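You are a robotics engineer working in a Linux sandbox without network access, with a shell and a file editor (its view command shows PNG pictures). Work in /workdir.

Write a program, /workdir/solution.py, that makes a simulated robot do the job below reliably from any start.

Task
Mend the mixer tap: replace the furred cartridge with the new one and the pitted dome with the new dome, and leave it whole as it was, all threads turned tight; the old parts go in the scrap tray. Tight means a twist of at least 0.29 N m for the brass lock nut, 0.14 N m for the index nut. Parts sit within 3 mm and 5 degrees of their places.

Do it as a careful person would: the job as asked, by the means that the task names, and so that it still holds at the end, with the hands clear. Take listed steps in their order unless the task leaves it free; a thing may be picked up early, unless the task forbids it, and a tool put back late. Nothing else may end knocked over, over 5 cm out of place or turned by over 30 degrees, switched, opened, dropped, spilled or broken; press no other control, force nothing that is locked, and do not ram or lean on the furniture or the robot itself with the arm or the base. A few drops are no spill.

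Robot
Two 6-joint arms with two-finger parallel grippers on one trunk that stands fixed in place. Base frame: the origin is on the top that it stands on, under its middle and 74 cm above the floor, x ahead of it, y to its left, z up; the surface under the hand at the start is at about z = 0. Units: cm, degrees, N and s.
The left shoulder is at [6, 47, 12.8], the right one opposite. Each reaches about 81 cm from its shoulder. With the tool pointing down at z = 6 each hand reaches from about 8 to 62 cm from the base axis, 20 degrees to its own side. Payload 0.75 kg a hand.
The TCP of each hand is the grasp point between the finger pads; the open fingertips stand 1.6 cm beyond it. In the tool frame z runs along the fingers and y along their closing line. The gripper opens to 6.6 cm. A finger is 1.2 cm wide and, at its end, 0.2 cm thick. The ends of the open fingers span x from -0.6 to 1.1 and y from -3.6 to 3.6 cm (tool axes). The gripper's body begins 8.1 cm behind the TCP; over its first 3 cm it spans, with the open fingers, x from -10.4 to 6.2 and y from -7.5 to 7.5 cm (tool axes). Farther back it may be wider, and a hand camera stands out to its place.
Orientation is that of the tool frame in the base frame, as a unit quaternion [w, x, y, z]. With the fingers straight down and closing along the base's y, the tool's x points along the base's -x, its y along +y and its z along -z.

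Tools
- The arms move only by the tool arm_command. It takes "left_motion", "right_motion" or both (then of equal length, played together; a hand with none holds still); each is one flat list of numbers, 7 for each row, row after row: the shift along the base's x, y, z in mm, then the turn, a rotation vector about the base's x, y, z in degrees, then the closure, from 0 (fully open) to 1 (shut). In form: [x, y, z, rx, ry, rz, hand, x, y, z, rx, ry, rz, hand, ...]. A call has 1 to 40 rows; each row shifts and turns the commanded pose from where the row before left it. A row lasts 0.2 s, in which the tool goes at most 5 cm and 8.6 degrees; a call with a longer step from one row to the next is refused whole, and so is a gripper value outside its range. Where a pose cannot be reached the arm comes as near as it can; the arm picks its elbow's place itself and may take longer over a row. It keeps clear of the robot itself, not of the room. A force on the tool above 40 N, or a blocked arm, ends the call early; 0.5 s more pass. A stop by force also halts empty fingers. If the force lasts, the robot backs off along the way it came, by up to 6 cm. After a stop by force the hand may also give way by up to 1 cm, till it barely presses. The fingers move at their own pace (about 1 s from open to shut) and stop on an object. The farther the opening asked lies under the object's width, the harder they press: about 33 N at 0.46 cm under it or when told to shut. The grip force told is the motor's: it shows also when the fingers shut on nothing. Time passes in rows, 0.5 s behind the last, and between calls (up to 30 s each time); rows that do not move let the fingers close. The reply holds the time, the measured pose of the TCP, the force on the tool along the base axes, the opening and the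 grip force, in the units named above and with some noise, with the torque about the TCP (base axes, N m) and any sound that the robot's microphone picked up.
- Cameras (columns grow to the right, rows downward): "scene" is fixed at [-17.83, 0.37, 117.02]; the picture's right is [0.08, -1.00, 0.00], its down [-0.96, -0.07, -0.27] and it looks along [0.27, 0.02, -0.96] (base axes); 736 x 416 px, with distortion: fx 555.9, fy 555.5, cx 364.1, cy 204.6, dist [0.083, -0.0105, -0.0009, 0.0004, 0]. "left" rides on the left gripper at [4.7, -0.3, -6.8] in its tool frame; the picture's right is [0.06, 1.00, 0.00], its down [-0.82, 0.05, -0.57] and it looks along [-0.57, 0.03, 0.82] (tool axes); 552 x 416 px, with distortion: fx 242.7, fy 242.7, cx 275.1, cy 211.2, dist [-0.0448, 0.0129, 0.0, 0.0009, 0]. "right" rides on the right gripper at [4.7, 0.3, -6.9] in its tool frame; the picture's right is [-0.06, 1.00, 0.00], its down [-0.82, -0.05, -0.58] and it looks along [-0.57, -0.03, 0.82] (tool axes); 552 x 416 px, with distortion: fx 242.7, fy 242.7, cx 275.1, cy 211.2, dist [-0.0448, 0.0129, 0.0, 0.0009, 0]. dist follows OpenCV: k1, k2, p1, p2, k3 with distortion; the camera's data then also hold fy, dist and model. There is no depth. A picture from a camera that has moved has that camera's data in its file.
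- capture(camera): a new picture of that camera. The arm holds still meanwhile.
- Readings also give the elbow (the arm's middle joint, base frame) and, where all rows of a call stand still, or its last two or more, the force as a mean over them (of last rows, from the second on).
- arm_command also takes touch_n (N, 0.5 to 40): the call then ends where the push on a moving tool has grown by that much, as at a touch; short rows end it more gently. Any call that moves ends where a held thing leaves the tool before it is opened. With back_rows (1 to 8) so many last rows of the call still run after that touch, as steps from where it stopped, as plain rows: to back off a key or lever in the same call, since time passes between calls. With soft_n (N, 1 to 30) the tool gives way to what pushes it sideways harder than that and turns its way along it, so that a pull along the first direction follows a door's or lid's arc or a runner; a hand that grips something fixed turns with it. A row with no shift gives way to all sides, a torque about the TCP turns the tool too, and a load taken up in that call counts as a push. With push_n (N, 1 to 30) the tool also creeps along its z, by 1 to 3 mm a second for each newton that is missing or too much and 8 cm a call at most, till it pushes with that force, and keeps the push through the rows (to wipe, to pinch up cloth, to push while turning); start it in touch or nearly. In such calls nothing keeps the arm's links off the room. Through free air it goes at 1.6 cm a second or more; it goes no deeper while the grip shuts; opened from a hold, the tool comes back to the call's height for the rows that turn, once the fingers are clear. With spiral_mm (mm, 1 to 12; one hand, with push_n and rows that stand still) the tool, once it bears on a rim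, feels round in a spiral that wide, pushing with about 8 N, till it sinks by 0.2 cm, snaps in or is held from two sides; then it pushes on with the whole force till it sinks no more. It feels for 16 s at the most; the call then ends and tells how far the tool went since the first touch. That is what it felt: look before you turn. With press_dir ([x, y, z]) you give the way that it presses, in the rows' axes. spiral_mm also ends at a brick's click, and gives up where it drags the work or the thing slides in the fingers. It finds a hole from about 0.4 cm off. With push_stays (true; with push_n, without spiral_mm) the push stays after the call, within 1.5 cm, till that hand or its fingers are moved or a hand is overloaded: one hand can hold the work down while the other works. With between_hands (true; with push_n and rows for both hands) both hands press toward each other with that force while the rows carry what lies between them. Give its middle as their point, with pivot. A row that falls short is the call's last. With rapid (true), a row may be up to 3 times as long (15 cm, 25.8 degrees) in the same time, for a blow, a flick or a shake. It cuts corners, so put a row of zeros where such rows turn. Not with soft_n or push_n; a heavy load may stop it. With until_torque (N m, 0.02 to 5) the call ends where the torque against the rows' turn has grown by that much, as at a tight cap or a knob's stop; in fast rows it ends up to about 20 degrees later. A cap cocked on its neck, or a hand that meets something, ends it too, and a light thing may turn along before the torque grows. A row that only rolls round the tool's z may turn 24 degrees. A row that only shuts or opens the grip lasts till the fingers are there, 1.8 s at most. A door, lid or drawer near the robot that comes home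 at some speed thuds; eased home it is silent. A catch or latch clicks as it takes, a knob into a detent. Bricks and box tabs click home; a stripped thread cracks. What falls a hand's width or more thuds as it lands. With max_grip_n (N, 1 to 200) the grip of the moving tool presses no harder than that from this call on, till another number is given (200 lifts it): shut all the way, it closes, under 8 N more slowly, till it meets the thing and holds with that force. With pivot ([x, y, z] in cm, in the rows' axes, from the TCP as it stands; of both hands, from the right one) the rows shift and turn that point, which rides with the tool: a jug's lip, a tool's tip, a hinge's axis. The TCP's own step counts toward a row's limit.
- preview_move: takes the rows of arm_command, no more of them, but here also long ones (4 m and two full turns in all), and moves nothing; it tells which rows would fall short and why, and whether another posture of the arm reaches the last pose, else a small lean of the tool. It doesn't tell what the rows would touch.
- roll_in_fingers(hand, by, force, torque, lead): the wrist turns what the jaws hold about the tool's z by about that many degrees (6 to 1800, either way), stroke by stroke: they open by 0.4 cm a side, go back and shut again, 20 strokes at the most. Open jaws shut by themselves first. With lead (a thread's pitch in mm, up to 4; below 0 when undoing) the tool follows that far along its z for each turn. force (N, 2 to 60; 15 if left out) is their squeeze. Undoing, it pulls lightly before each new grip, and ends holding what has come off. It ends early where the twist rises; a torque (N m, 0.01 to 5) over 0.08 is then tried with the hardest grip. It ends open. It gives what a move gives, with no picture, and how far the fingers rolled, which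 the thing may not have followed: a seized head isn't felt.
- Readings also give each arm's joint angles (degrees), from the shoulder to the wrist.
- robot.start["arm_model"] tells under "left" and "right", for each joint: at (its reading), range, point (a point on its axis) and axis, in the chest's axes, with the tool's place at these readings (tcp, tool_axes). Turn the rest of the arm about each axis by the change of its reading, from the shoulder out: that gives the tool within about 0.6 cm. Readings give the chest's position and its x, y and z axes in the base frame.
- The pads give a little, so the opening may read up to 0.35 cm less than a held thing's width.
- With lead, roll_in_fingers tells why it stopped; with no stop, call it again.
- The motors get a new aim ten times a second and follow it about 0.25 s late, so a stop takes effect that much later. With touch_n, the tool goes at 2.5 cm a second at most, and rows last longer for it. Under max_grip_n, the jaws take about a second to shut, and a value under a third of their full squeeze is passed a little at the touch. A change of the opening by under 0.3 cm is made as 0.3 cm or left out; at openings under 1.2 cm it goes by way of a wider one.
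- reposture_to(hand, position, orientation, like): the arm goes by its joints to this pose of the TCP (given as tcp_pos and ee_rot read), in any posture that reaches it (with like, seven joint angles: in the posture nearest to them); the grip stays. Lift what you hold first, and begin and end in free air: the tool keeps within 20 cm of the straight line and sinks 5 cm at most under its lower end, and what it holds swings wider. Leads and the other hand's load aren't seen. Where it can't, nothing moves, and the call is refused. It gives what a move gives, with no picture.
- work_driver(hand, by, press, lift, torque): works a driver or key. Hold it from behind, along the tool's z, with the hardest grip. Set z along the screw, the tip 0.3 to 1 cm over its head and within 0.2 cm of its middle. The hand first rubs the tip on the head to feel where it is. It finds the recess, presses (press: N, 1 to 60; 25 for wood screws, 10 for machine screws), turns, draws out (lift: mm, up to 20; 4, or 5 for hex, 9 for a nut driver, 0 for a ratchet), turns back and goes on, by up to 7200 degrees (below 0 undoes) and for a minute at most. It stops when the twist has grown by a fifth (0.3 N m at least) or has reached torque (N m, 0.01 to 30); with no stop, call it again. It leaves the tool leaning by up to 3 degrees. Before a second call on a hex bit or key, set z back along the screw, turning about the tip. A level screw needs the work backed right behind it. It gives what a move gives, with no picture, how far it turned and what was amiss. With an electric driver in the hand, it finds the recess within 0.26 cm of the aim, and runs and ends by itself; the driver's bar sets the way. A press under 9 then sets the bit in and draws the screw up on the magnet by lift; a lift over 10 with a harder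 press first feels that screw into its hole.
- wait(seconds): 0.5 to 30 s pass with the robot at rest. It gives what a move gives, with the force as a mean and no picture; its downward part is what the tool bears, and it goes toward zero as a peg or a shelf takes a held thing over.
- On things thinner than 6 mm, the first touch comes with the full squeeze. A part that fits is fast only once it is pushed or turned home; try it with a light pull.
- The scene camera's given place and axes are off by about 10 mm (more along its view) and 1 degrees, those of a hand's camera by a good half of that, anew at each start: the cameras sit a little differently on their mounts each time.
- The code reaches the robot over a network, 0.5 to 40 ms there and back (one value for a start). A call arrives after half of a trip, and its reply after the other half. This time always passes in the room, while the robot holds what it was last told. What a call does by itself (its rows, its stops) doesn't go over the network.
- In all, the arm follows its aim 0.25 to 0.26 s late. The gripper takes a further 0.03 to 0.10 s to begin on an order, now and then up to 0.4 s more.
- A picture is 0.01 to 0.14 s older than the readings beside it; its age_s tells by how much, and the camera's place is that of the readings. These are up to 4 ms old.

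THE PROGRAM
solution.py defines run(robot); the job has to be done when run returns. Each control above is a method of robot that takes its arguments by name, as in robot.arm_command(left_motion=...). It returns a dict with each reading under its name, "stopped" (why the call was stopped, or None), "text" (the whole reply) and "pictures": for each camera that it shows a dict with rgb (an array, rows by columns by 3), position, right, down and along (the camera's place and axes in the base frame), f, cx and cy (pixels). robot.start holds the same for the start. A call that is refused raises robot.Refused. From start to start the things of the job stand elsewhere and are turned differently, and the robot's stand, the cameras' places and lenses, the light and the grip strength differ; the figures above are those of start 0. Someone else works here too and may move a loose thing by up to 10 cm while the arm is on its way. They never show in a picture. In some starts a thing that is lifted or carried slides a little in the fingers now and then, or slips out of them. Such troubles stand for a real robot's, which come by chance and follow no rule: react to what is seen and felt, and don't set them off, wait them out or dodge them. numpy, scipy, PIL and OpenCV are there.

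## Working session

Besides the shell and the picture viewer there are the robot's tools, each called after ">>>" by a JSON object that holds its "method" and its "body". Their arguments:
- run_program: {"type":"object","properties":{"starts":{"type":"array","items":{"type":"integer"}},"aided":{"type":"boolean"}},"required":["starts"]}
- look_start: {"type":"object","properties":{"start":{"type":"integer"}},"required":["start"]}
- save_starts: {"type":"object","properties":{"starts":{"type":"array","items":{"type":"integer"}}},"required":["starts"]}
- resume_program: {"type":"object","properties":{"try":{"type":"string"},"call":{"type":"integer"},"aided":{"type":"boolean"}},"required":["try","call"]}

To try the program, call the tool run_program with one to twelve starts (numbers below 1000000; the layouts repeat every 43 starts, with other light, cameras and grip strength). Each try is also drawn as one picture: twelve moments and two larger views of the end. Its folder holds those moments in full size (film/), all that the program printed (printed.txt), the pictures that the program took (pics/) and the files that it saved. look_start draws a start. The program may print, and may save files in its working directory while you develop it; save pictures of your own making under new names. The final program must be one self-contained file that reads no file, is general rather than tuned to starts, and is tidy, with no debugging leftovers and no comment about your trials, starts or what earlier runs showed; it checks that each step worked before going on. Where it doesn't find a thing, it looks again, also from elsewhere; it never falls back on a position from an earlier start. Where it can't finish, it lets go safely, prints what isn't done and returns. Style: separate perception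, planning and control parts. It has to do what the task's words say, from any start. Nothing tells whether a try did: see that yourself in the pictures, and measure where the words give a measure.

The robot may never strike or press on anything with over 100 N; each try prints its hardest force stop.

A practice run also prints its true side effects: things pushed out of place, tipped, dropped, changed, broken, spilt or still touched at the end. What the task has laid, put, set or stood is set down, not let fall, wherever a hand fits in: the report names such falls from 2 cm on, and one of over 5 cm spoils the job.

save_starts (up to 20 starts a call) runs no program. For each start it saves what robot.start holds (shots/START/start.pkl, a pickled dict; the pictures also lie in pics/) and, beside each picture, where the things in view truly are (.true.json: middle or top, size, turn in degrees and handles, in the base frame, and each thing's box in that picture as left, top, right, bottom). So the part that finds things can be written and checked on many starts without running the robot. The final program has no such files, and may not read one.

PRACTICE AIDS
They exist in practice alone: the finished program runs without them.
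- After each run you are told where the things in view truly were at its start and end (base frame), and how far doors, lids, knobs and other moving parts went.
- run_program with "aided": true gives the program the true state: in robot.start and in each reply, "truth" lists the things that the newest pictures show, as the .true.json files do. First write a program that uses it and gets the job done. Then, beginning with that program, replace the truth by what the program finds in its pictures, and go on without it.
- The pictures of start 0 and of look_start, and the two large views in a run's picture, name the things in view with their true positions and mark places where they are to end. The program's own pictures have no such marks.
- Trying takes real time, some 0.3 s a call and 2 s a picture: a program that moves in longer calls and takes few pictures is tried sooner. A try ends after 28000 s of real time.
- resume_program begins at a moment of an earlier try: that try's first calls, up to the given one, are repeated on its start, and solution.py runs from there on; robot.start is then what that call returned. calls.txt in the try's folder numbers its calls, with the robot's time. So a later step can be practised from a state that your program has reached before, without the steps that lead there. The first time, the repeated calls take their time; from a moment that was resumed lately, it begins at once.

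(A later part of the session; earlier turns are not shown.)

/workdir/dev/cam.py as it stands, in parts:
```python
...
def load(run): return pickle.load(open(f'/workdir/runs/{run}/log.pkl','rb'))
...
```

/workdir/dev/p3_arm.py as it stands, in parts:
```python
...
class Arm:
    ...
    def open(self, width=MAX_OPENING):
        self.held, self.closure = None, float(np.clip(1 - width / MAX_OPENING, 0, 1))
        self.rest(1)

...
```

View /workdir/dev/view/b.png

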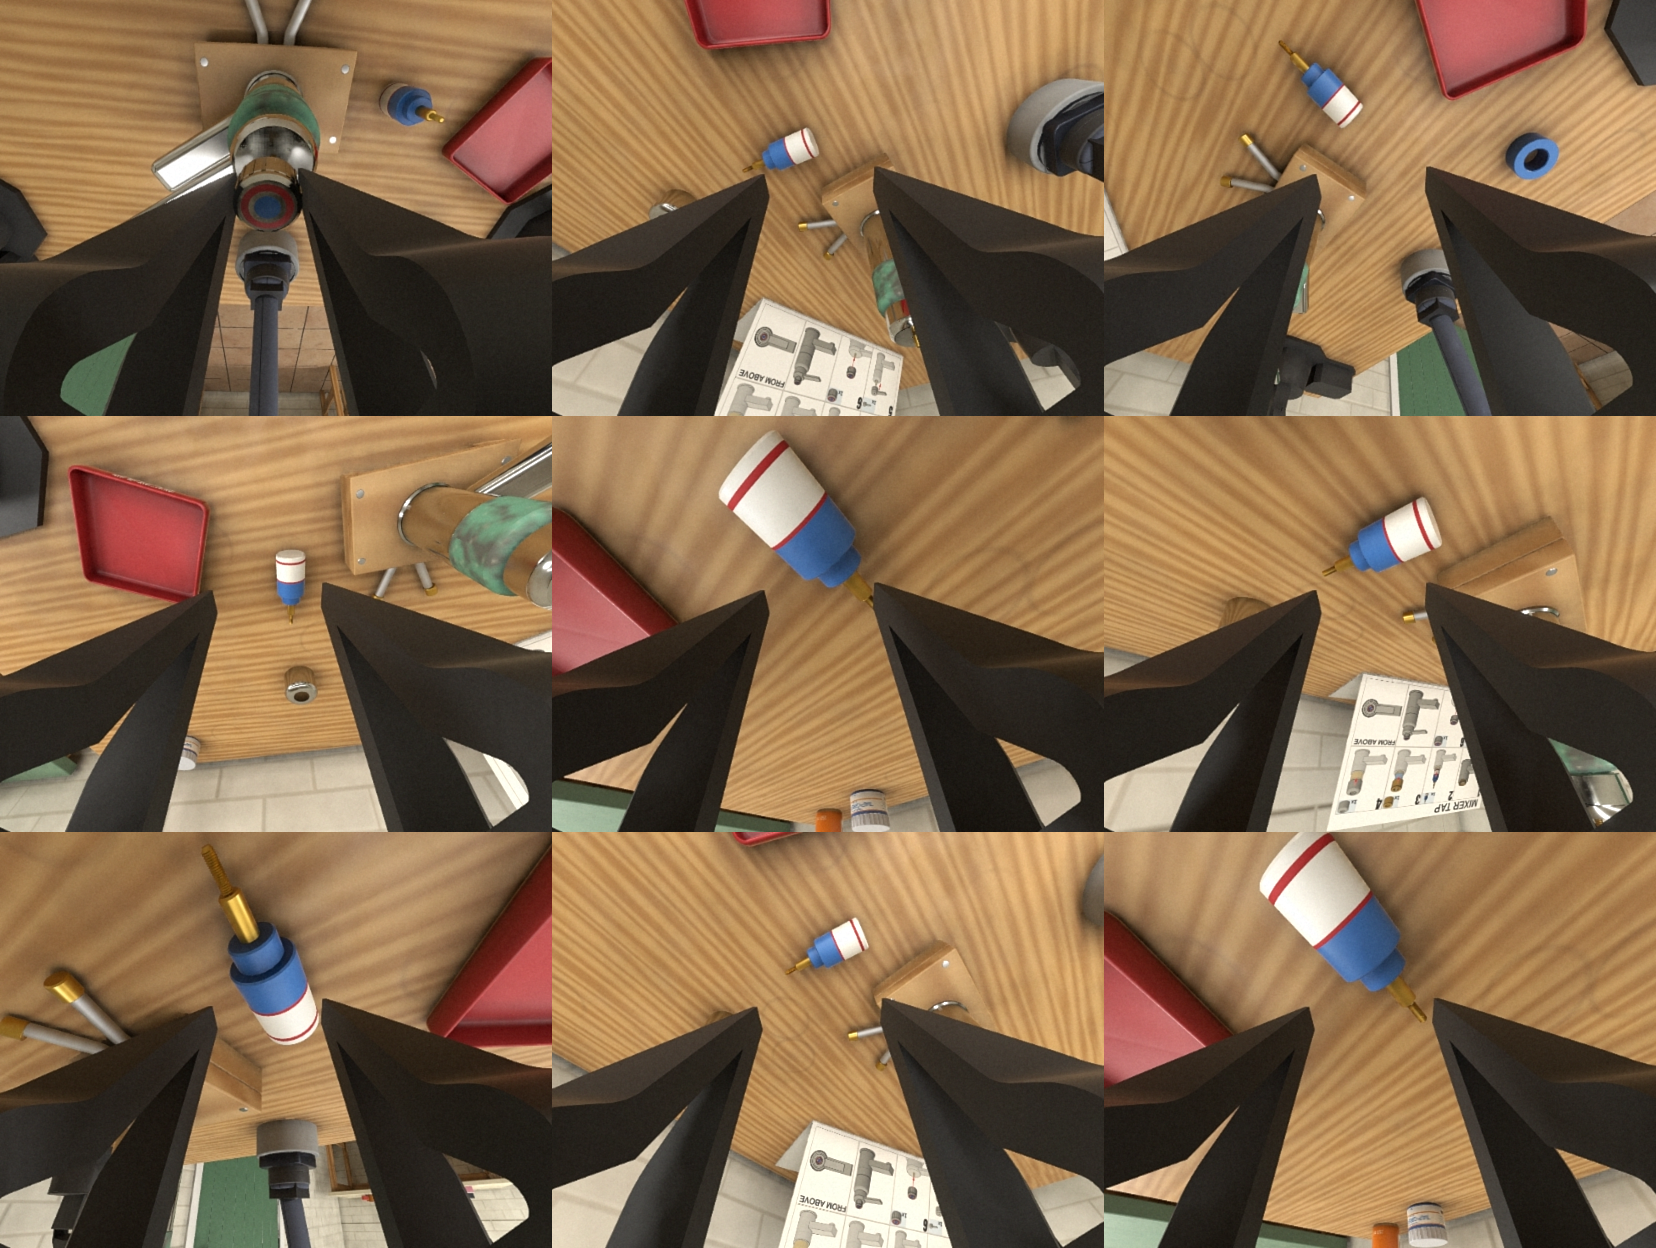

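```bash
cd /workdir/runs; sed -n 168,190p 051_start226/calls.txt; cat ../dev/x_dev.py | head -150; for d in 03[3-6]_* 04[69]_* 050_*; do n=$(grep -c 'left the fingers' $d/printed.txt 2>/dev/null); [ "$n" != "0" ] && echo $d $n; done
```

```text
168 217.2 s arm_command
169 218.6 s arm_command
170 219.5 s arm_command
171 219.5 s capture
172 220.8 s reposture_to
173 224.8 s arm_command
174 225.7 s arm_command
175 227.3 s arm_command
176 228.0 s reposture_to
177 229.7 s arm_command
178 230.6 s arm_command
179 231.6 s arm_command
180 231.6 s capture
181 234.7 s arm_command
182 235.7 s arm_command
183 235.7 s capture
184 240.8 s arm_command
185 241.8 s arm_command
186 241.8 s capture
187 244.1 s arm_command
188 247.1 s arm_command
189 248.0 s arm_command
190 248.0 s capture


# ---- development harness: logging only ----
import pickle,time,traceback,os,resource
np.set_printoptions(precision=2, suppress=True, linewidth=220)
LOGF=None; META=[]; DEV=dict(n=0,truth=None,job=None,depth=0,pic=0,t=0)
def log(*a):
    global LOGF
    if LOGF is None: LOGF=open('log.txt','w')
    print('%4d'%DEV['n']+' '*DEV['depth'],*a,file=LOGF); LOGF.flush()
class Spy:
    def __init__(s,robot): s.robot=robot; s.start=robot.start; s.Refused=robot.Refused
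    def __getattr__(s,name):
        def f(**kw):
            DEV['n']+=1; r=getattr(s.robot,name)(**kw)
            if name=='capture': DEV['truth']=r.get('truth'); DEV['pic']+=1; return r
            extra=[l for l in r['text'].split('\n') if l and not l.startswith(('t:','left_','right_','chest','right joints allow','left joints allow','stops so far','taken'))]
            if extra: log('TEXT',name,extra)
            DEV['t']=r['t']
            return r
        return f
def fmt(x):
    if isinstance(x,Part): return x.name
    if isinstance(x,Shape): return next((p.name for p in ALLP if p.shape is x),'shape')
    if isinstance(x,Pose): return '%s/%.0f'%(x.p,heading(x.R[:,0])) if x.R[2,2]>0.5 else '%s/side%.0f'%(x.p,heading(x.R[:,2])) if x.R[2,2]>-0.3 else '%s/y%.0f/t%.0f'%(x.p,yaw_of(x),np.degrees(np.arccos(min(1,-x.R[2,2]))))
    if isinstance(x,Sighting): return '%s s%.2f'%(fmt(x.pose),x.score)
    if isinstance(x,Grasp): return '%s room %.1f'%(fmt(x.pose),x.room)
    if isinstance(x,float): return '%.2f'%x
    if isinstance(x,np.ndarray): return str(x) if x.size<=6 and x.ndim==1 else '.'
    if isinstance(x,(list,tuple)): return '['+', '.join(fmt(v) for v in x[:3])+']'
    if isinstance(x,(View,Hand,Job,ArmModel)) or callable(x): return getattr(x,'side','') or '.'
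    return str(x)
ALLP=[INDEX_NUT,LEVER,LOCK_NUT,OLD_DOME,NEW_DOME,OLD_CARTRIDGE,NEW_CARTRIDGE]
def truth_of(part):
    for t in DEV['truth'] or []:
        if part.name in t['name'] and 'centre' in t:
            c=np.array([*t['centre'][:2],t['foot_top_z'][0]],float)
            if part is LEVER: c-=level(t['yaw']+270)*3.45
            return c,t['yaw']+270,t['tilt']
def traced(cls,name,enter=False,after=None):
    f=getattr(cls,name)
    def g(*a,**k):
        if enter: log('>',name,*map(fmt,a[1:])); DEV['depth']+=1
        try: r=f(*a,**k)
        except Trouble as e:
            if not getattr(e,'told',0): e.told=1; log('!! TROUBLE in',name,e,'p',DEV['job'].hand.pose.p,'w',DEV['job'].hand.width)
            raise
        finally: DEV['depth']-=enter
        if not enter: log(name,*map(fmt,a[1:]),'->',fmt(r),*(after(a,r) if after else ()))
        return r
    setattr(cls,name,g)
for n in('tip_up','survey','remove','discard','stand_up','seek_fallen','seek_standing','install','pick','detach','park','scrap','mount','locate','locate_tray','free_hand','sits','check_scrap'): traced(Job,n,True)
for n in('plan_pick','plan_put'): traced(Job,n)
for n in('grip','grip_on_tap','set_down','unscrew','screw_on','lower_onto_tap','push_home','calibrate','turn_over'): traced(Hand,n,True)
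def vs(h,part,pose):
    t=truth_of(part)
    if not t or pose is None: return ()
    T=DEV.get('tap'); return ('TRUE',t[0],'tilt',t[2],'err',pose.p-t[0]-(h.tap-T if T is not None else 0))
traced(Hand,'measure',after=lambda a,r:vs(a[0],a[1],r))
traced(Hand,'inspect',after=lambda a,r:(a[0].part.name,'hold',a[0].hold.p,'pitch %.1f'%upright_pitch(a[0].hold),'s%.2f'%DEV['held'].score,*vs(a[0],a[0].part,a[0].pose@a[0].hold)))
traced(Hand,'slide',after=lambda a,r:('p',a[0].pose.p,'F',a[0].force))
traced(Hand,'close'); traced(Hand,'see_on_tap',after=lambda a,r:('s%.2f'%DEV['ontap'].score,*vs(a[0],a[1],r))); traced(Hand,'_tighten',after=lambda a,r:('z %.2f'%a[0].pose.p[2],np.array(DEV.pop('tw',[])[-22:])))
traced(Calibration,'fit_fingers'); traced(Calibration,'swing')
traced(Calibration,'fit_tap',after=lambda a,r:([len(m[1]) for m in a[0].marks],'q',a[0].quality(),a[0].model.errors,a[0].tap))
_roll=Hand.roll
def roll(s,a,**k):
    r=_roll(s,a,**k)
    if 0<a<50: DEV.setdefault('tw',[]).append(s.twist)
    return r
Hand.roll=roll
_settle=Hand.settle
def settle(s,g,point=(0,0,0),**k):
    n=DEV['n']; _settle(s,g,point,**k)
    if DEV['n']-n>8: log('settle slow',DEV['n']-n,s.error(g,point),'elbow %.0f'%s.q[2])
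Hand.settle=settle
_find,_held,_ontap=find,find_held,find_on_tap
def find_on_tap(view,shape,seat,rise):
    r=DEV['ontap']=_ontap(view,shape,seat,rise); META.append(dict(kind='ontap',pic=view.pic,shape=fmt(shape),near=tuple(seat),reach=rise,cam=tuple(view.camera),res=[(tuple(r.pose),r.score)])); return r
_read=Arm._read
def read(s,r):
    _read(s,r)
    if hasattr(s,'aim'):
        st=[f.name for f in traceback.extract_stack() if f.name not in('g','read','_call','_send','_follow','f','<lambda>')][-4:]
        DEV.setdefault('cf',open('steps.txt','w')) if 'cf' not in DEV else 0
        print(DEV['n'],s.side[0],'/'.join(st),s.pose.p,'j6 %.0f'%s.q[5],'F',s.force,'tw %.2f w %.2f'%(s.twist,s.width),'lag',s.aim-s.q,file=DEV['cf'],flush=True)
Arm._read=read
def find(view,shape,near,reach,*a,**k):
    r=_find(view,shape,near,reach,*a,**k); META.append(dict(kind='find',pic=view.pic,shape=fmt(shape),near=tuple(near),reach=reach,cam=tuple(view.camera),res=[(tuple(x.pose),x.score) for x in r]))
    if DEV['job'].bench.tap and 'locate' in ''.join(x.name for x in traceback.extract_stack()) or reach in(3.,2.): log('   find',view.pic,fmt(shape),fmt(r))
    return r
def find_held(view,shape,exp):
    r=DEV['held']=_held(view,shape,exp); META.append(dict(kind='held',pic=view.pic,shape=fmt(shape),near=tuple(exp),cam=tuple(view.camera),res=[(tuple(r.pose),r.score)])); return r
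_vinit=View.__init__
def vinit(s,rgb,lens,camera,covered=(),joints=None):
    _vinit(s,rgb,lens,camera,covered,joints); s.pic=DEV['pic']; h=DEV['job'].hand
    META.append(dict(kind='view',pic=s.pic,lens=lens.__dict__,cam=tuple(camera),covered=covered,q=joints,side=h.side,w=h.width,tool=tuple(h.pose),errors=h.model.errors.copy(),truth=DEV['truth'],tap=h.tap))
View.__init__=vinit
_survey=Job.survey
def survey(s):
    T={t['name']:t for t in s.robot.start.get('truth',[])}
    _survey(s); b=s.bench
    if 'index nut' in T: DEV['tap']=at_height(T['index nut']['centre'],0)
    log('TAP',fmt(b.tap),'true',DEV.get('tap'),'lever %.1f'%b.lever_heading,'tray',fmt(b.tray),T.get('scrap tray',{}).get('centre'),[(p.name,v.p,T.get(p.name,{}).get('centre')) for p,v in b.loose.items()])
    im=np.zeros((*b.bare.shape,3),np.uint8); im[b.seen]=90; im[b.bare]=(90,160,210); im[b.white&~b.bare]=255; im=cv2.resize(im,None,fx=5,fy=5,interpolation=0)
    for P,col in((b.clutter(),None),(b.things(),(0,160,0))):
        for x,y,z in P[np.argsort(P[:,2])]: cv2.circle(im,(int((y+72.5)*5),int((x+14.5)*5)),1,col or ((0,0,255) if z>5 else (255,0,0)),-1)
    cv2.imwrite('map.png',im[::-1,::-1])
Job.survey=survey
_jinit=Job.__init__
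def jinit(s,robot): _jinit(s,robot); DEV['job']=s
Job.__init__=jinit
_steps=Job.steps
Job.steps=lambda s:_steps(s)[:globals().get('NSTEPS',99)]
_run=run
def run(robot):
    t0=time.time(); c0=time.process_time()
    try: _run(Spy(robot))
    except Exception: log(traceback.format_exc()); raise
    finally:
        log('END t',DEV['t'],'real %.0f cpu %.0f mem %.0f'%(time.time()-t0,time.process_time()-c0,resource.getrusage(resource.RUSAGE_SELF).ru_maxrss/1024))
        h=DEV['job'].right; pickle.dump(dict(meta=META,errors=h.model.errors,tap=h.tap,start={k:v for k,v in robot.start.items()}),open('meta.pkl','wb'))
_lean=find_leaning
def find_leaning(views,shape,seat,rise):
    r=_lean(views,shape,seat,rise); a=r.pose.R[:,2]; part=next(p for p in ALLP if p.shape is shape)
    log('find_leaning',[v.pic for v in views],fmt(r),'tilt %.0f dir %.0f'%(np.degrees(np.arccos(a[2])),heading(a)),'mid',r.pose.to_world(UP*shape.height/2),[(t['centre'],t['tilt']) for t in DEV['truth'] or [] if part.name in t['name']]); return r
_carry=Hand.carry
def carry(s,part):
    done=DEV.setdefault('dropped',set())
    if part.name in globals().get('DROP',()) and part not in done and part in s.bench.mounted:
        done.add(part); rng=np.random.default_rng(int(os.getcwd().split('start')[-1])*100+ALLP.index(part))
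        lo,hi={INDEX_NUT:(1.2,3.2),LEVER:(2,4),OLD_DOME:(3,4.8),LOCK_NUT:(3,4.8),OLD_CARTRIDGE:(3.6,5.2)}[part]
        z=part.seat+rng.uniform(lo,hi); off=level(rng.uniform(0,360))*rng.uniform(0.05,0.15 if part is INDEX_NUT else 0.25)
        s.part=part; s.bench.take_off(part)
        goal=s.pose.shifted(at_height(s.tap+off,z)-s.foot); goal=s.model.reaching(goal)
        s.glide(goal,0.6); s.settle(goal); log('DROP',part.name,'foot',s.foot-s.tap)
        s.open(min(6.6,part.width+1.0)); s.rest(4); raise Trouble('test drop')
    return _carry(s,part)
Hand.carry=carry
_lower=Hand.lower_onto_tap
def lower(s,turned):
    part=s.part; done=DEV.setdefault('dropped2',set())
    if part.name in globals().get('DROP2',()) and part not in done:
        done.add(part); rng=np.random.default_rng(int(os.getcwd().split('start')[-1])*100+50+ALLP.index(part))
        z=FITTINGS[part].entry+rng.uniform(0.2,1.3); off=level(rng.uniform(0,360))*rng.uniform(0.05,0.15 if part is INDEX_NUT else 0.25)
        above=s.placing(Pose(at_height(s.tap,max(FITTINGS[part].entry,s.bench.top)+1.3),turned)); s.go(s.model.reaching(above) or above); s.inspect()
        goal=s.placing(Pose(at_height(s.tap+off,z),turned)); goal=s.model.reaching(goal)
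        s.settle(goal,s.hold.p); log('DROP',part.name,'foot',s.foot-s.tap)
        s.open(min(6.6,part.width+1.0)); s.rest(4); raise Trouble('test drop')
    return _lower(s,turned)
Hand.lower_onto_tap=lower
033_start1 1
033_start27 1
033_start4 1
034_start11 1
035_start15 1
035_start20 1
035_start24 1
036_start31 1
046_start106 3
046_start108 2
046_start111 1
049_start109 1
049_start142 1
049_start152 1
050_start142 1
050_start153 1
050_start156 3
```

```bash
cd /workdir/runs; sed -n 150,230p ../dev/x_dev.py; for d in 0[2-5]*; do [ -f $d/log.txt ] || continue; grep -q 'left the fingers' $d/log.txt || continue; echo "== $d $(tail -1 $d/printed.txt | cut -c1-80)"; grep -E 'TAP' $d/log.txt | cut -c1-40; awk '/> (remove|discard|install)/{step=$0} / carry|inspect/{last=$0} /left the fingers/{print step; print $0; f=1} f&&/TRUE/{print substr($0,1,200); f=0}' $d/log.txt; done 2>&1 | cut -c1-210
```

```text
Hand.lower_onto_tap=lower

def tmid(part): return [(t['centre'],t['tilt']) for t in DEV['truth'] or [] if part.name in t['name']]
_bf=best_fit
def best_fit(views,shape,poses,shifts,spread):
    r=_bf(views,shape,poses,shifts,spread); DEV.setdefault('bf',[]).append(r)
    for v in views: META.append(dict(kind='fit',pic=v.pic,shape=fmt(shape),cam=tuple(v.camera),res=[(tuple(r.pose),r.score)]))
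    return r
_ff=find_fallen
def find_fallen(views,shape,spot):
    DEV['bf']=[]; t=time.process_time(); out=_ff(views,shape,spot); r=next((s for s in DEV['bf'] if s.pose is out),max(DEV['bf'],key=lambda s:s.score)); part=next(p for p in ALLP if p.shape is shape)
    del META[-len(DEV['bf'])*len(views):]
    for v in views: META.append(dict(kind='fallen',pic=v.pic,shape=fmt(shape),cam=tuple(v.camera),spot=spot,pics=[w.pic for w in views],res=[(tuple(r.pose),r.score)]))
    log('find_fallen',[v.pic for v in views],spot,fmt(r),'all',['%.2f'%s.score for s in DEV['bf']],'mid',r.pose.to_world(UP*shape.height/2),tmid(part),'%.0fs'%(time.process_time()-t),'OK' if out else 'NO'); return out
_fc=find_covered
def find_covered(views,vacant,height):
    r=_fc(views,vacant,height); META.append(dict(kind='covered',pic=-1,pics=[v.pic for v in views],vacant=vacant,height=height,res=[])); log('find_covered',[v.pic for v in views],[tuple(np.round(p[:2],1).tolist()) for p in r]); return r
_fg=fallen_grasp
def fallen_grasp(model,obstacles,part,place,pitches):
    r=_fg(model,obstacles,part,place,pitches)
    if 'plan_put' not in ''.join(x.name for x in traceback.extract_stack()) and part.name in globals().get('ENDS',()) and on_side(place) and _eg(model,obstacles,part,place) and part not in DEV.get('ends',()): r=None
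    if 'plan_put' not in ''.join(x.name for x in traceback.extract_stack()): log('fallen_grasp',len(pitches),fmt(r))
    return r
_eg=end_grasp
def end_grasp(*a):
    r=_eg(*a); log('end_grasp',fmt(r)); DEV.setdefault('ends',[]).append(a[2]); return r
_sib=spot_is_bare
def spot_is_bare(v,sh,p):
    r=_sib(v,sh,p); log('spot_is_bare',v.pic,r); return r
def knock(job):
    h=job.hand; part=h.part; done=DEV.setdefault('knocked',set())
    names=globals().get('KNOCK',()); start=int(os.getcwd().split('start')[-1])
    if not names or part.name!=names[start%len(names)] or part in done: return
    done.add(part); rng=np.random.default_rng(start*100+80+ALLP.index(part))
    off=level(rng.uniform(*globals().get('KDIR',(20,110))))*rng.uniform(2.0,5.0)
    goal=h.model.reaching(h.pose.shifted(at_height(h.tap+off,h.foot[2]+0.5)-h.foot))
    h.glide(goal,1.0); log('KNOCK',part.name,h.foot-h.tap); h.open(min(6.6,part.width+1.4)); h.rest(8); raise Trouble('test drop')
def spill(job):
    knock(job)
    """FALL={name:(tilt,height)}: let the part topple onto a bare spot, once."""
    h=job.hand; part=h.part; done=DEV.setdefault('fell',set())
    if part.name not in globals().get('FALL',{}) or part in done: return
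    done.add(part); tilt,z=FALL[part.name]; rng=np.random.default_rng(int(os.getcwd().split('start')[-1])*100+70+ALLP.index(part))
    spot=job.bench.parking_spots(part,h.chain.shoulder,[])[0].p
    for k in range(400):
        goal=hand_pose(spot+UP*(z+part.grip+k//100),rng.uniform(0,360),upright_pitch(h.hold)+(tilt-k//100*6 if tilt>0 else 0))
        if tilt<0 and k==0: z+=0
        if tilt<0: goal=Pose(goal.p,turn((goal@h.hold).R[:,0]*tilt*rng.choice([-1,1]))@goal.R)
        q=h.model.joints_for(goal)
        if q is not None and abs(q[5])<160 and clearance(h.model,q,6.6,job.bench.obstacles())>1.5 and route(h.model,h.q,goal,h.carry_height,h.width,job.bench.obstacles()): break
    else: log('no spill pose'); return
    h.go(goal); log('SPILL',part.name,h.foot); h.open(min(6.6,part.width+1.4)); h.rest(8); raise Trouble('test drop')
for n in('park','scrap','mount'):
    def wrapn(f):
        def g(s,*a): spill(s); return f(s,*a)
        return g
    setattr(Job,n,wrapn(getattr(Job,n)))
_use=Job.use
def use(s,h):
    if h is not s.hand: log('USE',h.side)
    _use(s,h)
Job.use=use
== 029_start0 The tap is mended.
  66 TAP [19.04 -5.25  0.  ]/1 true [19.
  66 > remove index nut .
 250    !! TROUBLE in unscrew the part left the fingers p [17.37 -4.93 22.12] w 0.0
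 260    measure index nut [19.04 -5.25 19.7 ]/120 3.00 0.80 -> [19.03 -5.23 19.96]/120 TRUE [19. -5. 20.] tilt 0 err [-0.01  0.02 -0.04]
== 029_start12 The tap is mended.
  67 TAP [28.89 -5.05  0.  ]/-0 true [29
  67 > remove index nut .
 163    !! TROUBLE in unscrew the part left the fingers p [27.16 -5.67 21.98] w 0.0
 173    measure index nut [28.89 -5.05 19.7 ]/120 3.00 0.80 -> [28.88 -5.07 19.93]/120 TRUE [29.  -5.  20.1] tilt 0 err [-0.01 -0.02 -0.17]
== 033_start1 The tap is mended.
  67 TAP [24.28 -0.2   0.  ]/-0 true [24
  67 > remove index nut .
 171    !! TROUBLE in slide the part left the fingers p [24.35 -0.29 25.15] w 0.0
 179    see_on_tap index nut 3.00 -> [24.28 -0.17 19.93]/120 s0.73 TRUE [24.  0. 20.] tilt 0 err [-0.    0.02 -0.07]
== 033_start27 The tap is mended.
  66 TAP [19.07 -5.09  0.  ]/0 true [19.
 750 > install lever
 772   !! TROUBLE in pick the part left the fingers p [ 40.05 -27.05   4.83] w 0.0
 785    measure lever [ 39.97 -27.19  -0.05]/32 3.00 0.80 -> [ 39.79 -27.17  -0.05]/32 TRUE [ 39.67 -27.13   0.  ] tilt 0 err [ 0.05  0.05 -0.05]
== 033_start4 The tap is mended.
  67 TAP [28.9 -5.2  0. ]/0 true [29. -5
  67 > remove index nut .
 135    !! TROUBLE in slide the part left the fingers p [28.79 -5.25 25.39] w 0.0
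 143    see_on_tap index nut 3.00 -> [28.9  -5.17 19.85]/120 s0.76 TRUE [29.  -5.  19.8] tilt 0 err [-0.    0.03  0.05]
== 034_start11 The tap is mended.
  68 TAP [23.98  0.18  0.  ]/0 true [24.
 504 > install new cartridge
 536   !! TROUBLE in pick the part left the fingers p [ 24.57 -13.73   9.07] w 0.0
 550    measure new cartridge [ 24.5  -13.65  -0.08]/-0 3.00 0.80 -> [ 24.59 -13.78  -0.02]/0 TRUE [ 24.4 -13.9   0. ] tilt 0 err [ 0.21 -0.06 -0.02]
== 035_start15 The tap is mended.
  67 TAP [28.95 -4.7   0.  ]/1 true [29.
 572 > install lock nut
 597   !! TROUBLE in pick the part left the fingers p [ 36.87 -22.08   6.5 ] w 0.0
 610    measure lock nut [ 36.89 -21.99   0.04]/0 3.00 -> [ 36.82 -22.13  -0.01]/0 TRUE [ 36.6 -22.5   0. ] tilt 0 err [ 0.27  0.07 -0.01]
== 035_start20 Stopped: the furred cartridge is not to be seen. Not done: scrapping the furred 
  66 TAP [28.86 -4.37  0.  ]/1 true [29.
 398 > remove furred cartridge .
 429   !! TROUBLE in slide the part left the fingers p [28.9  -4.26 21.12] w 0.0
== 035_start24 The tap is mended.
  66 TAP [18.99 -5.08  0.  ]/0 true [19.
 387 > remove furred cartridge .
 412   !! TROUBLE in slide the part left the fingers p [19.02 -4.91 18.91] w 2.28
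 422    see_on_tap furred cartridge 3.50 -> [19.01 -5.1  11.8 ]/121 s0.66 TRUE [19.  -5.  11.9] tilt 0 err [ 0.01 -0.02 -0.1 ]
== 036_start31 The tap is mended.
  67 TAP [28.95 -4.62  0.  ]/0 true [29.
 533 > install lock nut
 550   !! TROUBLE in pick the part left the fingers p [ 25.13 -22.75   6.64] w 0.0
 563    measure lock nut [ 24.79 -22.95  -0.09]/-0 3.00 -> [ 24.86 -22.98  -0.04]/0 TRUE [ 24.8 -23.3   0. ] tilt 0 err [ 0.11 -0.06 -0.04]
== 037_start36 The tap is mended.
  67 TAP [18.97 -0.29  0.  ]/-0 true [19
 420 > remove lock nut .
 534    !! TROUBLE in set_down the part left the fingers p [ 45.9  -26.84   5.98] w 1.25
 547    measure lock nut [ 45.93 -27.63  -0.04]/0 3.00 -> [ 45.86 -27.57  -0.09]/0 TRUE [ 46.  -27.2   0. ] tilt 0 err [-0.11 -0.08 -0.09]
== 038_start12 The hand could not be brought clear: the lever meets something before it stands.
  65 TAP [28.94 -5.04  0.  ]/-0 true [29
1066 > install lever
1206   !! TROUBLE in detach the part left the fingers p [28.96 -5.26 23.38] w 0.0
1224    see_on_tap lever -> [28.89 -5.03 18.04]/127 s0.33 TRUE [28.84 -5.04 17.2 ] tilt 15 err [0.11 0.05 0.84]
== 038_start36 Stopped: the index nut is not to be seen. Not done: taking off the index nut, ta
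  65 TAP [19.01 -0.32  0.  ]/-0 true [19
  65 > remove index nut .
 176    !! TROUBLE in set_down the part left the fingers p [ 35.79 -14.96  11.79] w 0.0
== 039_start3 Stopped: the index nut is not where it was. Not done: taking off the index nut, 
  66 TAP [18.89 -4.94  0.  ]/0 true [19.
  66 > remove index nut
 169    !! TROUBLE in set_down the part left the fingers p [ 16.05 -23.     7.88] w 0.0
 203     measure index nut [ 14.07 -29.06   1.43]/y0/t0 3.00 -> [ 14.06 -29.09   1.59]/y0/t0 TRUE [ 14.1 -29.    0. ] tilt 180 err [ 0.07 -0.15  1.59]
== 039_start7 Stopped: the lever doesn't sit right in the fingers. Not done: taking off the le
  66 TAP [23.94 -0.05  0.  ]/-1 true [24
 194 > remove lever
 219   !! TROUBLE in detach the part left the fingers p [23.6  -0.01 24.14] w 0.0
 239    see_on_tap lever -> [23.85 -0.26 19.42]/93 s0.66 TRUE [23.72  0.08 13.9 ] tilt 38 err [ 0.19 -0.29  5.52]
== 040_start7 Stopped: the furred cartridge is not where it was. Not done: scrapping the furre
  67 TAP [23.97 -0.05  0.  ]/-1 true [24
 307 > remove lever
 344    !! TROUBLE in set_down the part left the fingers p [ 46.95 -28.88  14.54] w 0.0
 357    measure lever [ 38.91 -31.78  -0.02]/95 3.00 -> [ 38.93 -31.7    0.25]/-159 TRUE [ 32.39 -32.64  -1.  ] tilt 175 err [6.57 0.99 1.25]
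== 041_start3 The tap is mended.
  67 TAP [18.9  -4.97  0.  ]/0 true [19.
 186 > remove lever
 411   !! TROUBLE in park the part left the fingers p [  7.12 -18.5   13.25] w 0.0
 445    measure lever [  7.62 -16.78  -0.09]/135 3.00 -> [  7.61 -16.8   -0.15]/135 TRUE [  7.64 -16.74   0.  ] tilt 0 err [ 0.07 -0.09 -0.15]
== 042_start10 The tap is mended.
  67 TAP [23.97 -0.05  0.  ]/-0 true [24
  67 > remove index nut
 312    !! TROUBLE in stand_up the part left the fingers p [ 18.51 -16.41   4.39] w 0.0
 365    inspect -> True index nut hold [ 1.43 -0.01  1.16] pitch 56.2 s0.59 TRUE [ 18.6 -16.8   3.9] tilt 90 err [ 0.1  -0.71  1.84]
== 042_start2 Stopped: the lever is not to be seen. Not done: taking off the lever, scrapping 
  66 TAP [24.1   0.09  0.  ]/0 true [24.
  66 > remove index nut
 266    !! TROUBLE in set_down the part left the fingers p [ 35.96 -15.14  10.4 ] w 0.0
 315    inspect -> True index nut hold [-0.26 -0.    1.85] pitch -35.9 s0.83 TRUE [ 35.5 -12.3   3.5] tilt 90 err [0.78 0.29 1.54]
== 042_start3 The tap is mended.
  66 TAP [18.91 -4.91  0.  ]/0 true [19.
 285 > remove lever
 365      !! TROUBLE in set_down the part left the fingers p [  7.01 -19.12   5.92] w 1.58
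 477    measure lever [  4.73 -18.26  -0.12]/164 3.00 -> [  4.75 -18.23  -0.05]/164 TRUE [  4.72 -18.25   0.  ] tilt 0 err [ 0.13 -0.07 -0.05]
== 042_start7 Stopped: the lever has fallen over and can't be stood up. Not done: taking off t
  69 TAP [23.95 -0.02  0.  ]/-1 true [24
 302 > remove lever
 332   !! TROUBLE in inspect the part left the fingers p [23.95 -0.07 23.29] w 0.0
== 043_start0 In bringing the hand clear: a pose is out of reach.
  66 TAP [19.07 -5.27  0.  ]/0 true [19.
 247 > remove lever
 326    !! TROUBLE in set_down the part left the fingers p [ 40.09 -24.91  11.15] w 0.43
== 043_start12 The tap is mended.
  66 TAP [28.88 -5.05  0.  ]/-0 true [29
  66 > remove index nut
 172    !! TROUBLE in slide the part left the fingers p [29.02 -5.02 23.3 ] w 0.0
 190    see_on_tap index nut -> [28.89 -5.05 20.01]/120 s0.72 TRUE [29.  -5.  20.1] tilt 0 err [ 0.02 -0.   -0.09]
 286 > remove lever
 361    !! TROUBLE in set_down the part left the fingers p [  7.86 -17.07  18.68] w 0.0
 405    inspect -> True lever hold [ 0.52 -0.01 -0.05] pitch 163.1 s0.79 TRUE [ 23.4 -16.6   3. ] tilt 175 err [-7.01  1.28  3.35]
 674 > remove lock nut
 809   !! TROUBLE in detach the part left the fingers p [28.87 -4.99 23.98] w 0.0
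 828    see_on_tap lock nut -> [28.87 -5.03 13.31]/119 s0.66 TRUE [29.  -5.  13.5] tilt 0 err [-0.01  0.02 -0.19]
 872 > discard furred cartridge
 897   !! TROUBLE in slide the part left the fingers p [28.94 -4.98 19.88] w 2.27
 917    see_on_tap furred cartridge -> [28.96 -5.05 11.97]/119 s0.59 TRUE [29.  -5.1 12.1] tilt 0 err [ 0.08  0.1  -0.13]
== 044_start10 In bringing the hand clear: there is no room to put the pitted dome down.
  67 TAP [24.1  -0.08  0.  ]/-0 true [24
  67 > remove index nut
 236   !! TROUBLE in pick the part left the fingers p [ 12.73 -10.03   5.93] w 0.0
 270    measure index nut [12.74 -9.95 -0.07]/-0 3.00 -> [12.72 -9.98 -0.05]/-0 TRUE [12.7 -9.9  0. ] tilt 0 err [-0.08  0.01 -0.05]
== 044_start2 In bringing the hand clear: there is no room to put the index nut down.
  66 TAP [23.95  0.15  0.  ]/1 true [24.
  66 > remove index nut
 282    !! TROUBLE in set_down the part left the fingers p [ 36.19 -14.97   9.74] w 0.0
  66 > remove index nut
 322    !! TROUBLE in stand_up the part left the fingers p [ 33.82 -16.91   4.1 ] w 0.0
 365    inspect -> True index nut hold [ 0.32 -0.03  1.15] pitch 145.2 s0.61 TRUE [ 32.8 -17.5   3.6] tilt 179 err [ 0.07 -0.03  1.16]
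== 046_start106 The tap is mended.
  66 TAP [28.94 -4.43  0.  ]/1 true [29.
 198 > remove lever
 238    !! TROUBLE in set_down the part left the fingers p [  7.55 -17.22  24.  ] w 0.0
 281     inspect -> True lever hold [-0.09  0.02  0.03] pitch -167.9 s0.54 TRUE [ 22.82 -22.65   3.  ] tilt 175 err [-6.53  1.86  3.32]
 509 > remove lock nut
 592   !! TROUBLE in detach the part left the fingers p [28.76 -4.37 21.87] w 0.34
 611    see_on_tap lock nut -> [28.96 -4.45 13.29]/121 s0.67 TRUE [29.  -5.  13.5] tilt 0 err [ 0.02 -0.02 -0.21]
 655 > discard furred cartridge
 695    !! TROUBLE in locate_tray the part left the fingers p [28.83 -4.42 23.99] w 0.3
 715    see_on_tap furred cartridge -> [28.97 -4.47 12.39]/121 s0.59 TRUE [29.  -4.9 12.4] tilt 2 err [ 0.03 -0.14 -0.01]
== 046_start108 The tap is mended.
  68 TAP [24.1  -0.01  0.  ]/-0 true [24
 885 > install index nut
1121   !! TROUBLE in slide the part left the fingers p [24.82 -1.05 27.74] w 0.0
1137    see_on_tap index nut -> [24.49 -0.15 19.87]/119 s0.67 TRUE [24.   0.  19.9] tilt 0 err [ 0.39 -0.14 -0.03]
 885 > install index nut
1168   !! TROUBLE in slide the part left the fingers p [24.34 -0.46 26.29] w 0.0
1187    see_on_tap index nut -> [24.12  0.   19.85]/120 s0.67 TRUE [24.   0.  19.9] tilt 0 err [ 0.02  0.01 -0.05]
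== 046_start111 The tap is mended.
  66 TAP [28.92 -5.29  0.  ]/0 true [29.
 535 > install lock nut
 567   !! TROUBLE in pick the part left the fingers p [ 18.12 -19.85   6.38] w 0.0
 601    measure lock nut [ 17.99 -20.05  -0.1 ]/-0 3.00 -> [ 17.94 -20.03  -0.  ]/-0 TRUE [ 18.1 -19.7   0. ] tilt 0 err [-0.08 -0.05 -0.  ]
== 049_start109 The tap is mended.
  66 TAP [18.89  0.79  0.  ]/1 true [19.
 421 > discard furred cartridge
 448   !! TROUBLE in slide the part left the fingers p [18.87  0.66 19.01] w 0.9
 467    see_on_tap furred cartridge -> [18.91  0.77 10.9 ]/121 s0.67 TRUE [19.  -0.1 11. ] tilt 0 err [ 0.02  0.08 -0.1 ]
== 049_start142 The tap is mended.
  67 TAP [34.08 -3.82  0.  ]/2 true [34.
 481 > install new cartridge
 559    !! TROUBLE in lower_onto_tap the part left the fingers p [32.36 11.12 17.91] w 0.0
 690     inspect -> True new cartridge hold [-2.63 -0.04  4.24] pitch -39.5 s0.66 TRUE [25.1 13.2  3.2] tilt 90 err [ 4.73 -1.24  2.25]
== 049_start152 Stopped: the arm was stopped on its way. Not done: taking off the index nut, tak
  71 TAP [18.9   0.77  0.  ]/1 true [19.
  71 > remove index nut
 174    !! TROUBLE in slide the part left the fingers p [18.87  0.89 24.15] w 0.0
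== 050_start142 The tap is mended.
  66 TAP [34.07 -3.8   0.  ]/2 true [34.
 861 > install lever
 880   !! TROUBLE in pick the part left the fingers p [  8.01 -19.8    6.31] w 0.0
 914    measure lever [  7.39 -20.2   -0.02]/138 3.00 -> [  7.33 -20.19  -0.03]/138 TRUE [  6.92 -20.65   0.  ] tilt 0 err [ 0.33 -0.74 -0.03]
== 050_start153 The tap is mended.
  66 TAP [19.02 -5.1   0.  ]/0 true [19.
 196 > remove lever
 227   !! TROUBLE in detach the part left the fingers p [18.95 -5.18 23.  ] w 3.85
 245    see_on_tap lever -> [19.09 -5.28 19.67]/119 s0.62 TRUE [19.08 -5.16 13.  ] tilt 48 err [-0.   -0.02  6.67]
== 050_start156 The tap is mended.
  66 TAP [19.02 -5.12  0.  ]/0 true [19.
 388 > discard furred cartridge
 416   !! TROUBLE in slide the part left the fingers p [19.07 -4.9  19.67] w 2.24
 436    see_on_tap furred cartridge -> [19.02 -5.18 11.8 ]/121 s0.67 TRUE [19.  -5.1 11.9] tilt 0 err [-0.    0.04 -0.1 ]
 485 > install new cartridge
 506   !! TROUBLE in pick the part left the fingers p [ 9.24 -1.73  9.02] w 0.88
 541    measure new cartridge [ 9.43 -1.51 -0.01]/-0 3.00 -> [ 9.4  -1.59  0.06]/-0 TRUE [ 9.5 -1.4  0. ] tilt 0 err [-0.13 -0.07  0.06]
 601 > install lock nut
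 623   !! TROUBLE in pick the part left the fingers p [ 40.18 -26.8    6.54] w 0.0
 657    measure lock nut [ 40.08 -26.95  -0.17]/0 3.00 -> [ 40.06 -26.92  -0.12]/0 TRUE [ 40.  -26.9   0. ] tilt 0 err [ 0.03  0.1  -0.12]
```

```bash
cd /workdir; ls; ls shots | head -3; ls shots/* | head; python3 - <<'EOF'
import pickle,glob
m=pickle.load(open('/workdir/runs/050_start160/meta.pkl','rb'))
seen={}
for v in m['meta']:
    if v['kind']=='view' and v['truth']:
        for t in v['truth']: seen.setdefault(t['name'],[]).append(t)
for k,v in seen.items(): print(k,'\n  ',v[0],'\n  ',v[-1])
EOF
```

```text
__pycache__
dev
dev_bak33
dev_bak38
dev_bak40
dev_bak43
dev_bak46
dev_bak48
dev_bak50
pics
runs
shots
solution.py
solution_v1.py
start0
view
0
1
10
shots/0:
pics
start.pkl

shots/1:
pics
start.pkl

shots/10:
pics
new cartridge 
   {'name': 'new cartridge', 'centre': [9.6, -2.8, 5.0], 'size': [3.5, 3.5, 10.0], 'yaw': -43.0, 'tilt': 0, 'foot_top_z': [0.0, 10.0]} 
   {'name': 'new cartridge', 'centre': [29.0, -5.0, 15.6], 'size': [3.5, 3.5, 10.0], 'yaw': -14.0, 'tilt': 0, 'foot_top_z': [10.6, 20.6]}
new dome 
   {'name': 'new dome', 'centre': [19.6, -4.3, 2.2], 'size': [5.5, 5.5, 4.4], 'yaw': 163.0, 'tilt': 0, 'foot_top_z': [0.0, 4.4]} 
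   {'name': 'new dome', 'centre': [29.0, -4.9, 15.1], 'size': [5.5, 5.5, 4.4], 'yaw': -152.0, 'tilt': 0, 'foot_top_z': [12.9, 17.3]}
tap lever 
   {'name': 'tap lever', 'centre': [27.3, -2.0, 19.0], 'size': [4.4, 11.2, 3.3], 'yaw': -150.0, 'tilt': 0, 'foot_top_z': [17.3, 20.7]} 
   {'name': 'tap lever', 'centre': [27.3, -2.1, 19.0], 'size': [4.4, 11.2, 3.3], 'yaw': -150.0, 'tilt': 0, 'foot_top_z': [17.3, 20.7]}
index nut 
   {'name': 'index nut', 'centre': [29.0, -5.0, 20.5], 'size': [2.4, 2.4, 1.6], 'yaw': -150.0, 'tilt': 0, 'foot_top_z': [19.7, 21.3]} 
   {'name': 'index nut', 'centre': [29.0, -5.0, 20.5], 'size': [2.4, 2.4, 1.6], 'yaw': -72.0, 'tilt': 0, 'foot_top_z': [19.7, 21.3]}
pitted dome 
   {'name': 'pitted dome', 'centre': [29.0, -5.0, 15.1], 'size': [5.5, 5.5, 4.4], 'yaw': -150.0, 'tilt': 0, 'foot_top_z': [12.9, 17.3]} 
   {'name': 'pitted dome', 'centre': [40.1, -37.5, 2.6], 'size': [5.5, 5.5, 4.4], 'yaw': 105.0, 'tilt': 0, 'foot_top_z': [0.4, 4.8]}
mixer scrap 
   {'name': 'mixer scrap', 'top': [38.2, -35.4, 0.4], 'size': [13.4, 12.4], 'yaw': -96.0} 
   {'name': 'mixer scrap', 'top': [38.2, -35.4, 0.4], 'size': [13.4, 12.4], 'yaw': -96.0}
scrap tray 
   {'name': 'scrap tray', 'centre': [38.2, -35.4, 1.3], 'size': [14.0, 13.0, 2.5], 'yaw': -96.0, 'tilt': 0, 'foot_top_z': [0.0, 2.5]} 
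   {'name': 'scrap tray', 'centre': [38.2, -35.4, 1.3], 'size': [14.0, 13.0, 2.5], 'yaw': -96.0, 'tilt': 0, 'foot_top_z': [0.0, 2.5]}
large float 
   {'name': 'large float', 'centre': [10.0, -29.0, 1.3], 'size': [5.4, 5.4, 2.6], 'yaw': -79.0, 'tilt': 0, 'foot_top_z': [0.0, 2.6]} 
   {'name': 'large float', 'centre': [10.0, -29.0, 1.3], 'size': [5.4, 5.4, 2.6], 'yaw': -79.0, 'tilt': 0, 'foot_top_z': [0.0, 2.6]}
tap leaflet 
   {'name': 'tap leaflet', 'centre': [55.2, 26.4, 13.3], 'size': [42.0, 19.3, 26.5], 'yaw': -77.0, 'tilt': 0, 'foot_top_z': [0.0, 26.5]} 
   {'name': 'tap leaflet', 'centre': [55.2, 26.4, 13.3], 'size': [42.0, 19.3, 26.5], 'yaw': -77.0, 'tilt': 0, 'foot_top_z': [0.0, 26.5]}
easing oil cap 
   {'name': 'easing oil cap', 'centre': [71.0, -63.0, 15.2], 'size': [5.6, 5.5, 4.0], 'yaw': -103.0, 'tilt': 0, 'foot_top_z': [13.2, 17.2]} 
   {'name': 'easing oil cap', 'centre': [71.0, -63.0, 15.2], 'size': [5.6, 5.5, 4.0], 'yaw': -103.0, 'tilt': 0, 'foot_top_z': [13.2, 17.2]}
furred cartridge 
   {'name': 'furred cartridge', 'centre': [29.0, -5.0, 15.6], 'size': [3.5, 3.5, 10.0], 'yaw': -150.0, 'tilt': 0, 'foot_top_z': [10.6, 20.6]} 
   {'name': 'furred cartridge', 'centre': [35.3, -31.8, 5.4], 'size': [3.5, 3.5, 10.0], 'yaw': 149.0, 'tilt': 0, 'foot_top_z': [0.4, 10.4]}
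tap grease tub 
   {'name': 'tap grease tub', 'centre': [69.0, -50.0, 2.4], 'size': [6.0, 5.8, 4.7], 'yaw': -86.0, 'tilt': 0, 'foot_top_z': [0.0, 4.7]} 
   {'name': 'tap grease tub', 'centre': [69.0, -50.0, 2.4], 'size': [6.0, 5.8, 4.7], 'yaw': -86.0, 'tilt': 0, 'foot_top_z': [0.0, 4.7]}
brass lock nut 
   {'name': 'brass lock nut', 'centre': [29.0, -5.0, 14.6], 'size': [4.8, 4.8, 3.3], 'yaw': -150.0, 'tilt': 0, 'foot_top_z': [13.0, 16.3]} 
   {'name': 'brass lock nut', 'centre': [29.0, -5.0, 14.7], 'size': [4.8, 4.8, 3.3], 'yaw': -176.0, 'tilt': 0, 'foot_top_z': [13.0, 16.3]}
tap grease lid 
   {'name': 'tap grease lid', 'centre': [69.0, -50.0, 4.2], 'size': [6.0, 6.0, 1.6], 'yaw': -86.0, 'tilt': 0, 'foot_top_z': [3.5, 5.0]} 
   {'name': 'tap grease lid', 'centre': [69.0, -50.0, 4.2], 'size': [6.0, 6.0, 1.6], 'yaw': -86.0, 'tilt': 0, 'foot_top_z': [3.5, 5.0]}
small float 
   {'name': 'small float', 'centre': [2.0, -65.0, 1.1], 'size': [4.6, 4.6, 2.2], 'yaw': -7.0, 'tilt': 0, 'foot_top_z': [0.0, 2.2]} 
   {'name': 'small float', 'centre': [2.0, -65.0, 1.1], 'size': [4.6, 4.6, 2.2], 'yaw': -7.0, 'tilt': 0, 'foot_top_z': [0.0, 2.2]}
easing oil can 
   {'name': 'easing oil can', 'centre': [71.0, -63.0, 8.0], 'size': [5.4, 5.4, 16.0], 'yaw': -103.0, 'tilt': 0, 'foot_top_z': [0.0, 16.0]} 
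   {'name': 'easing oil can', 'centre': [71.0, -63.0, 8.0], 'size': [5.4, 5.4, 16.0], 'yaw': -103.0, 'tilt': 0, 'foot_top_z': [0.0, 16.0]}
```

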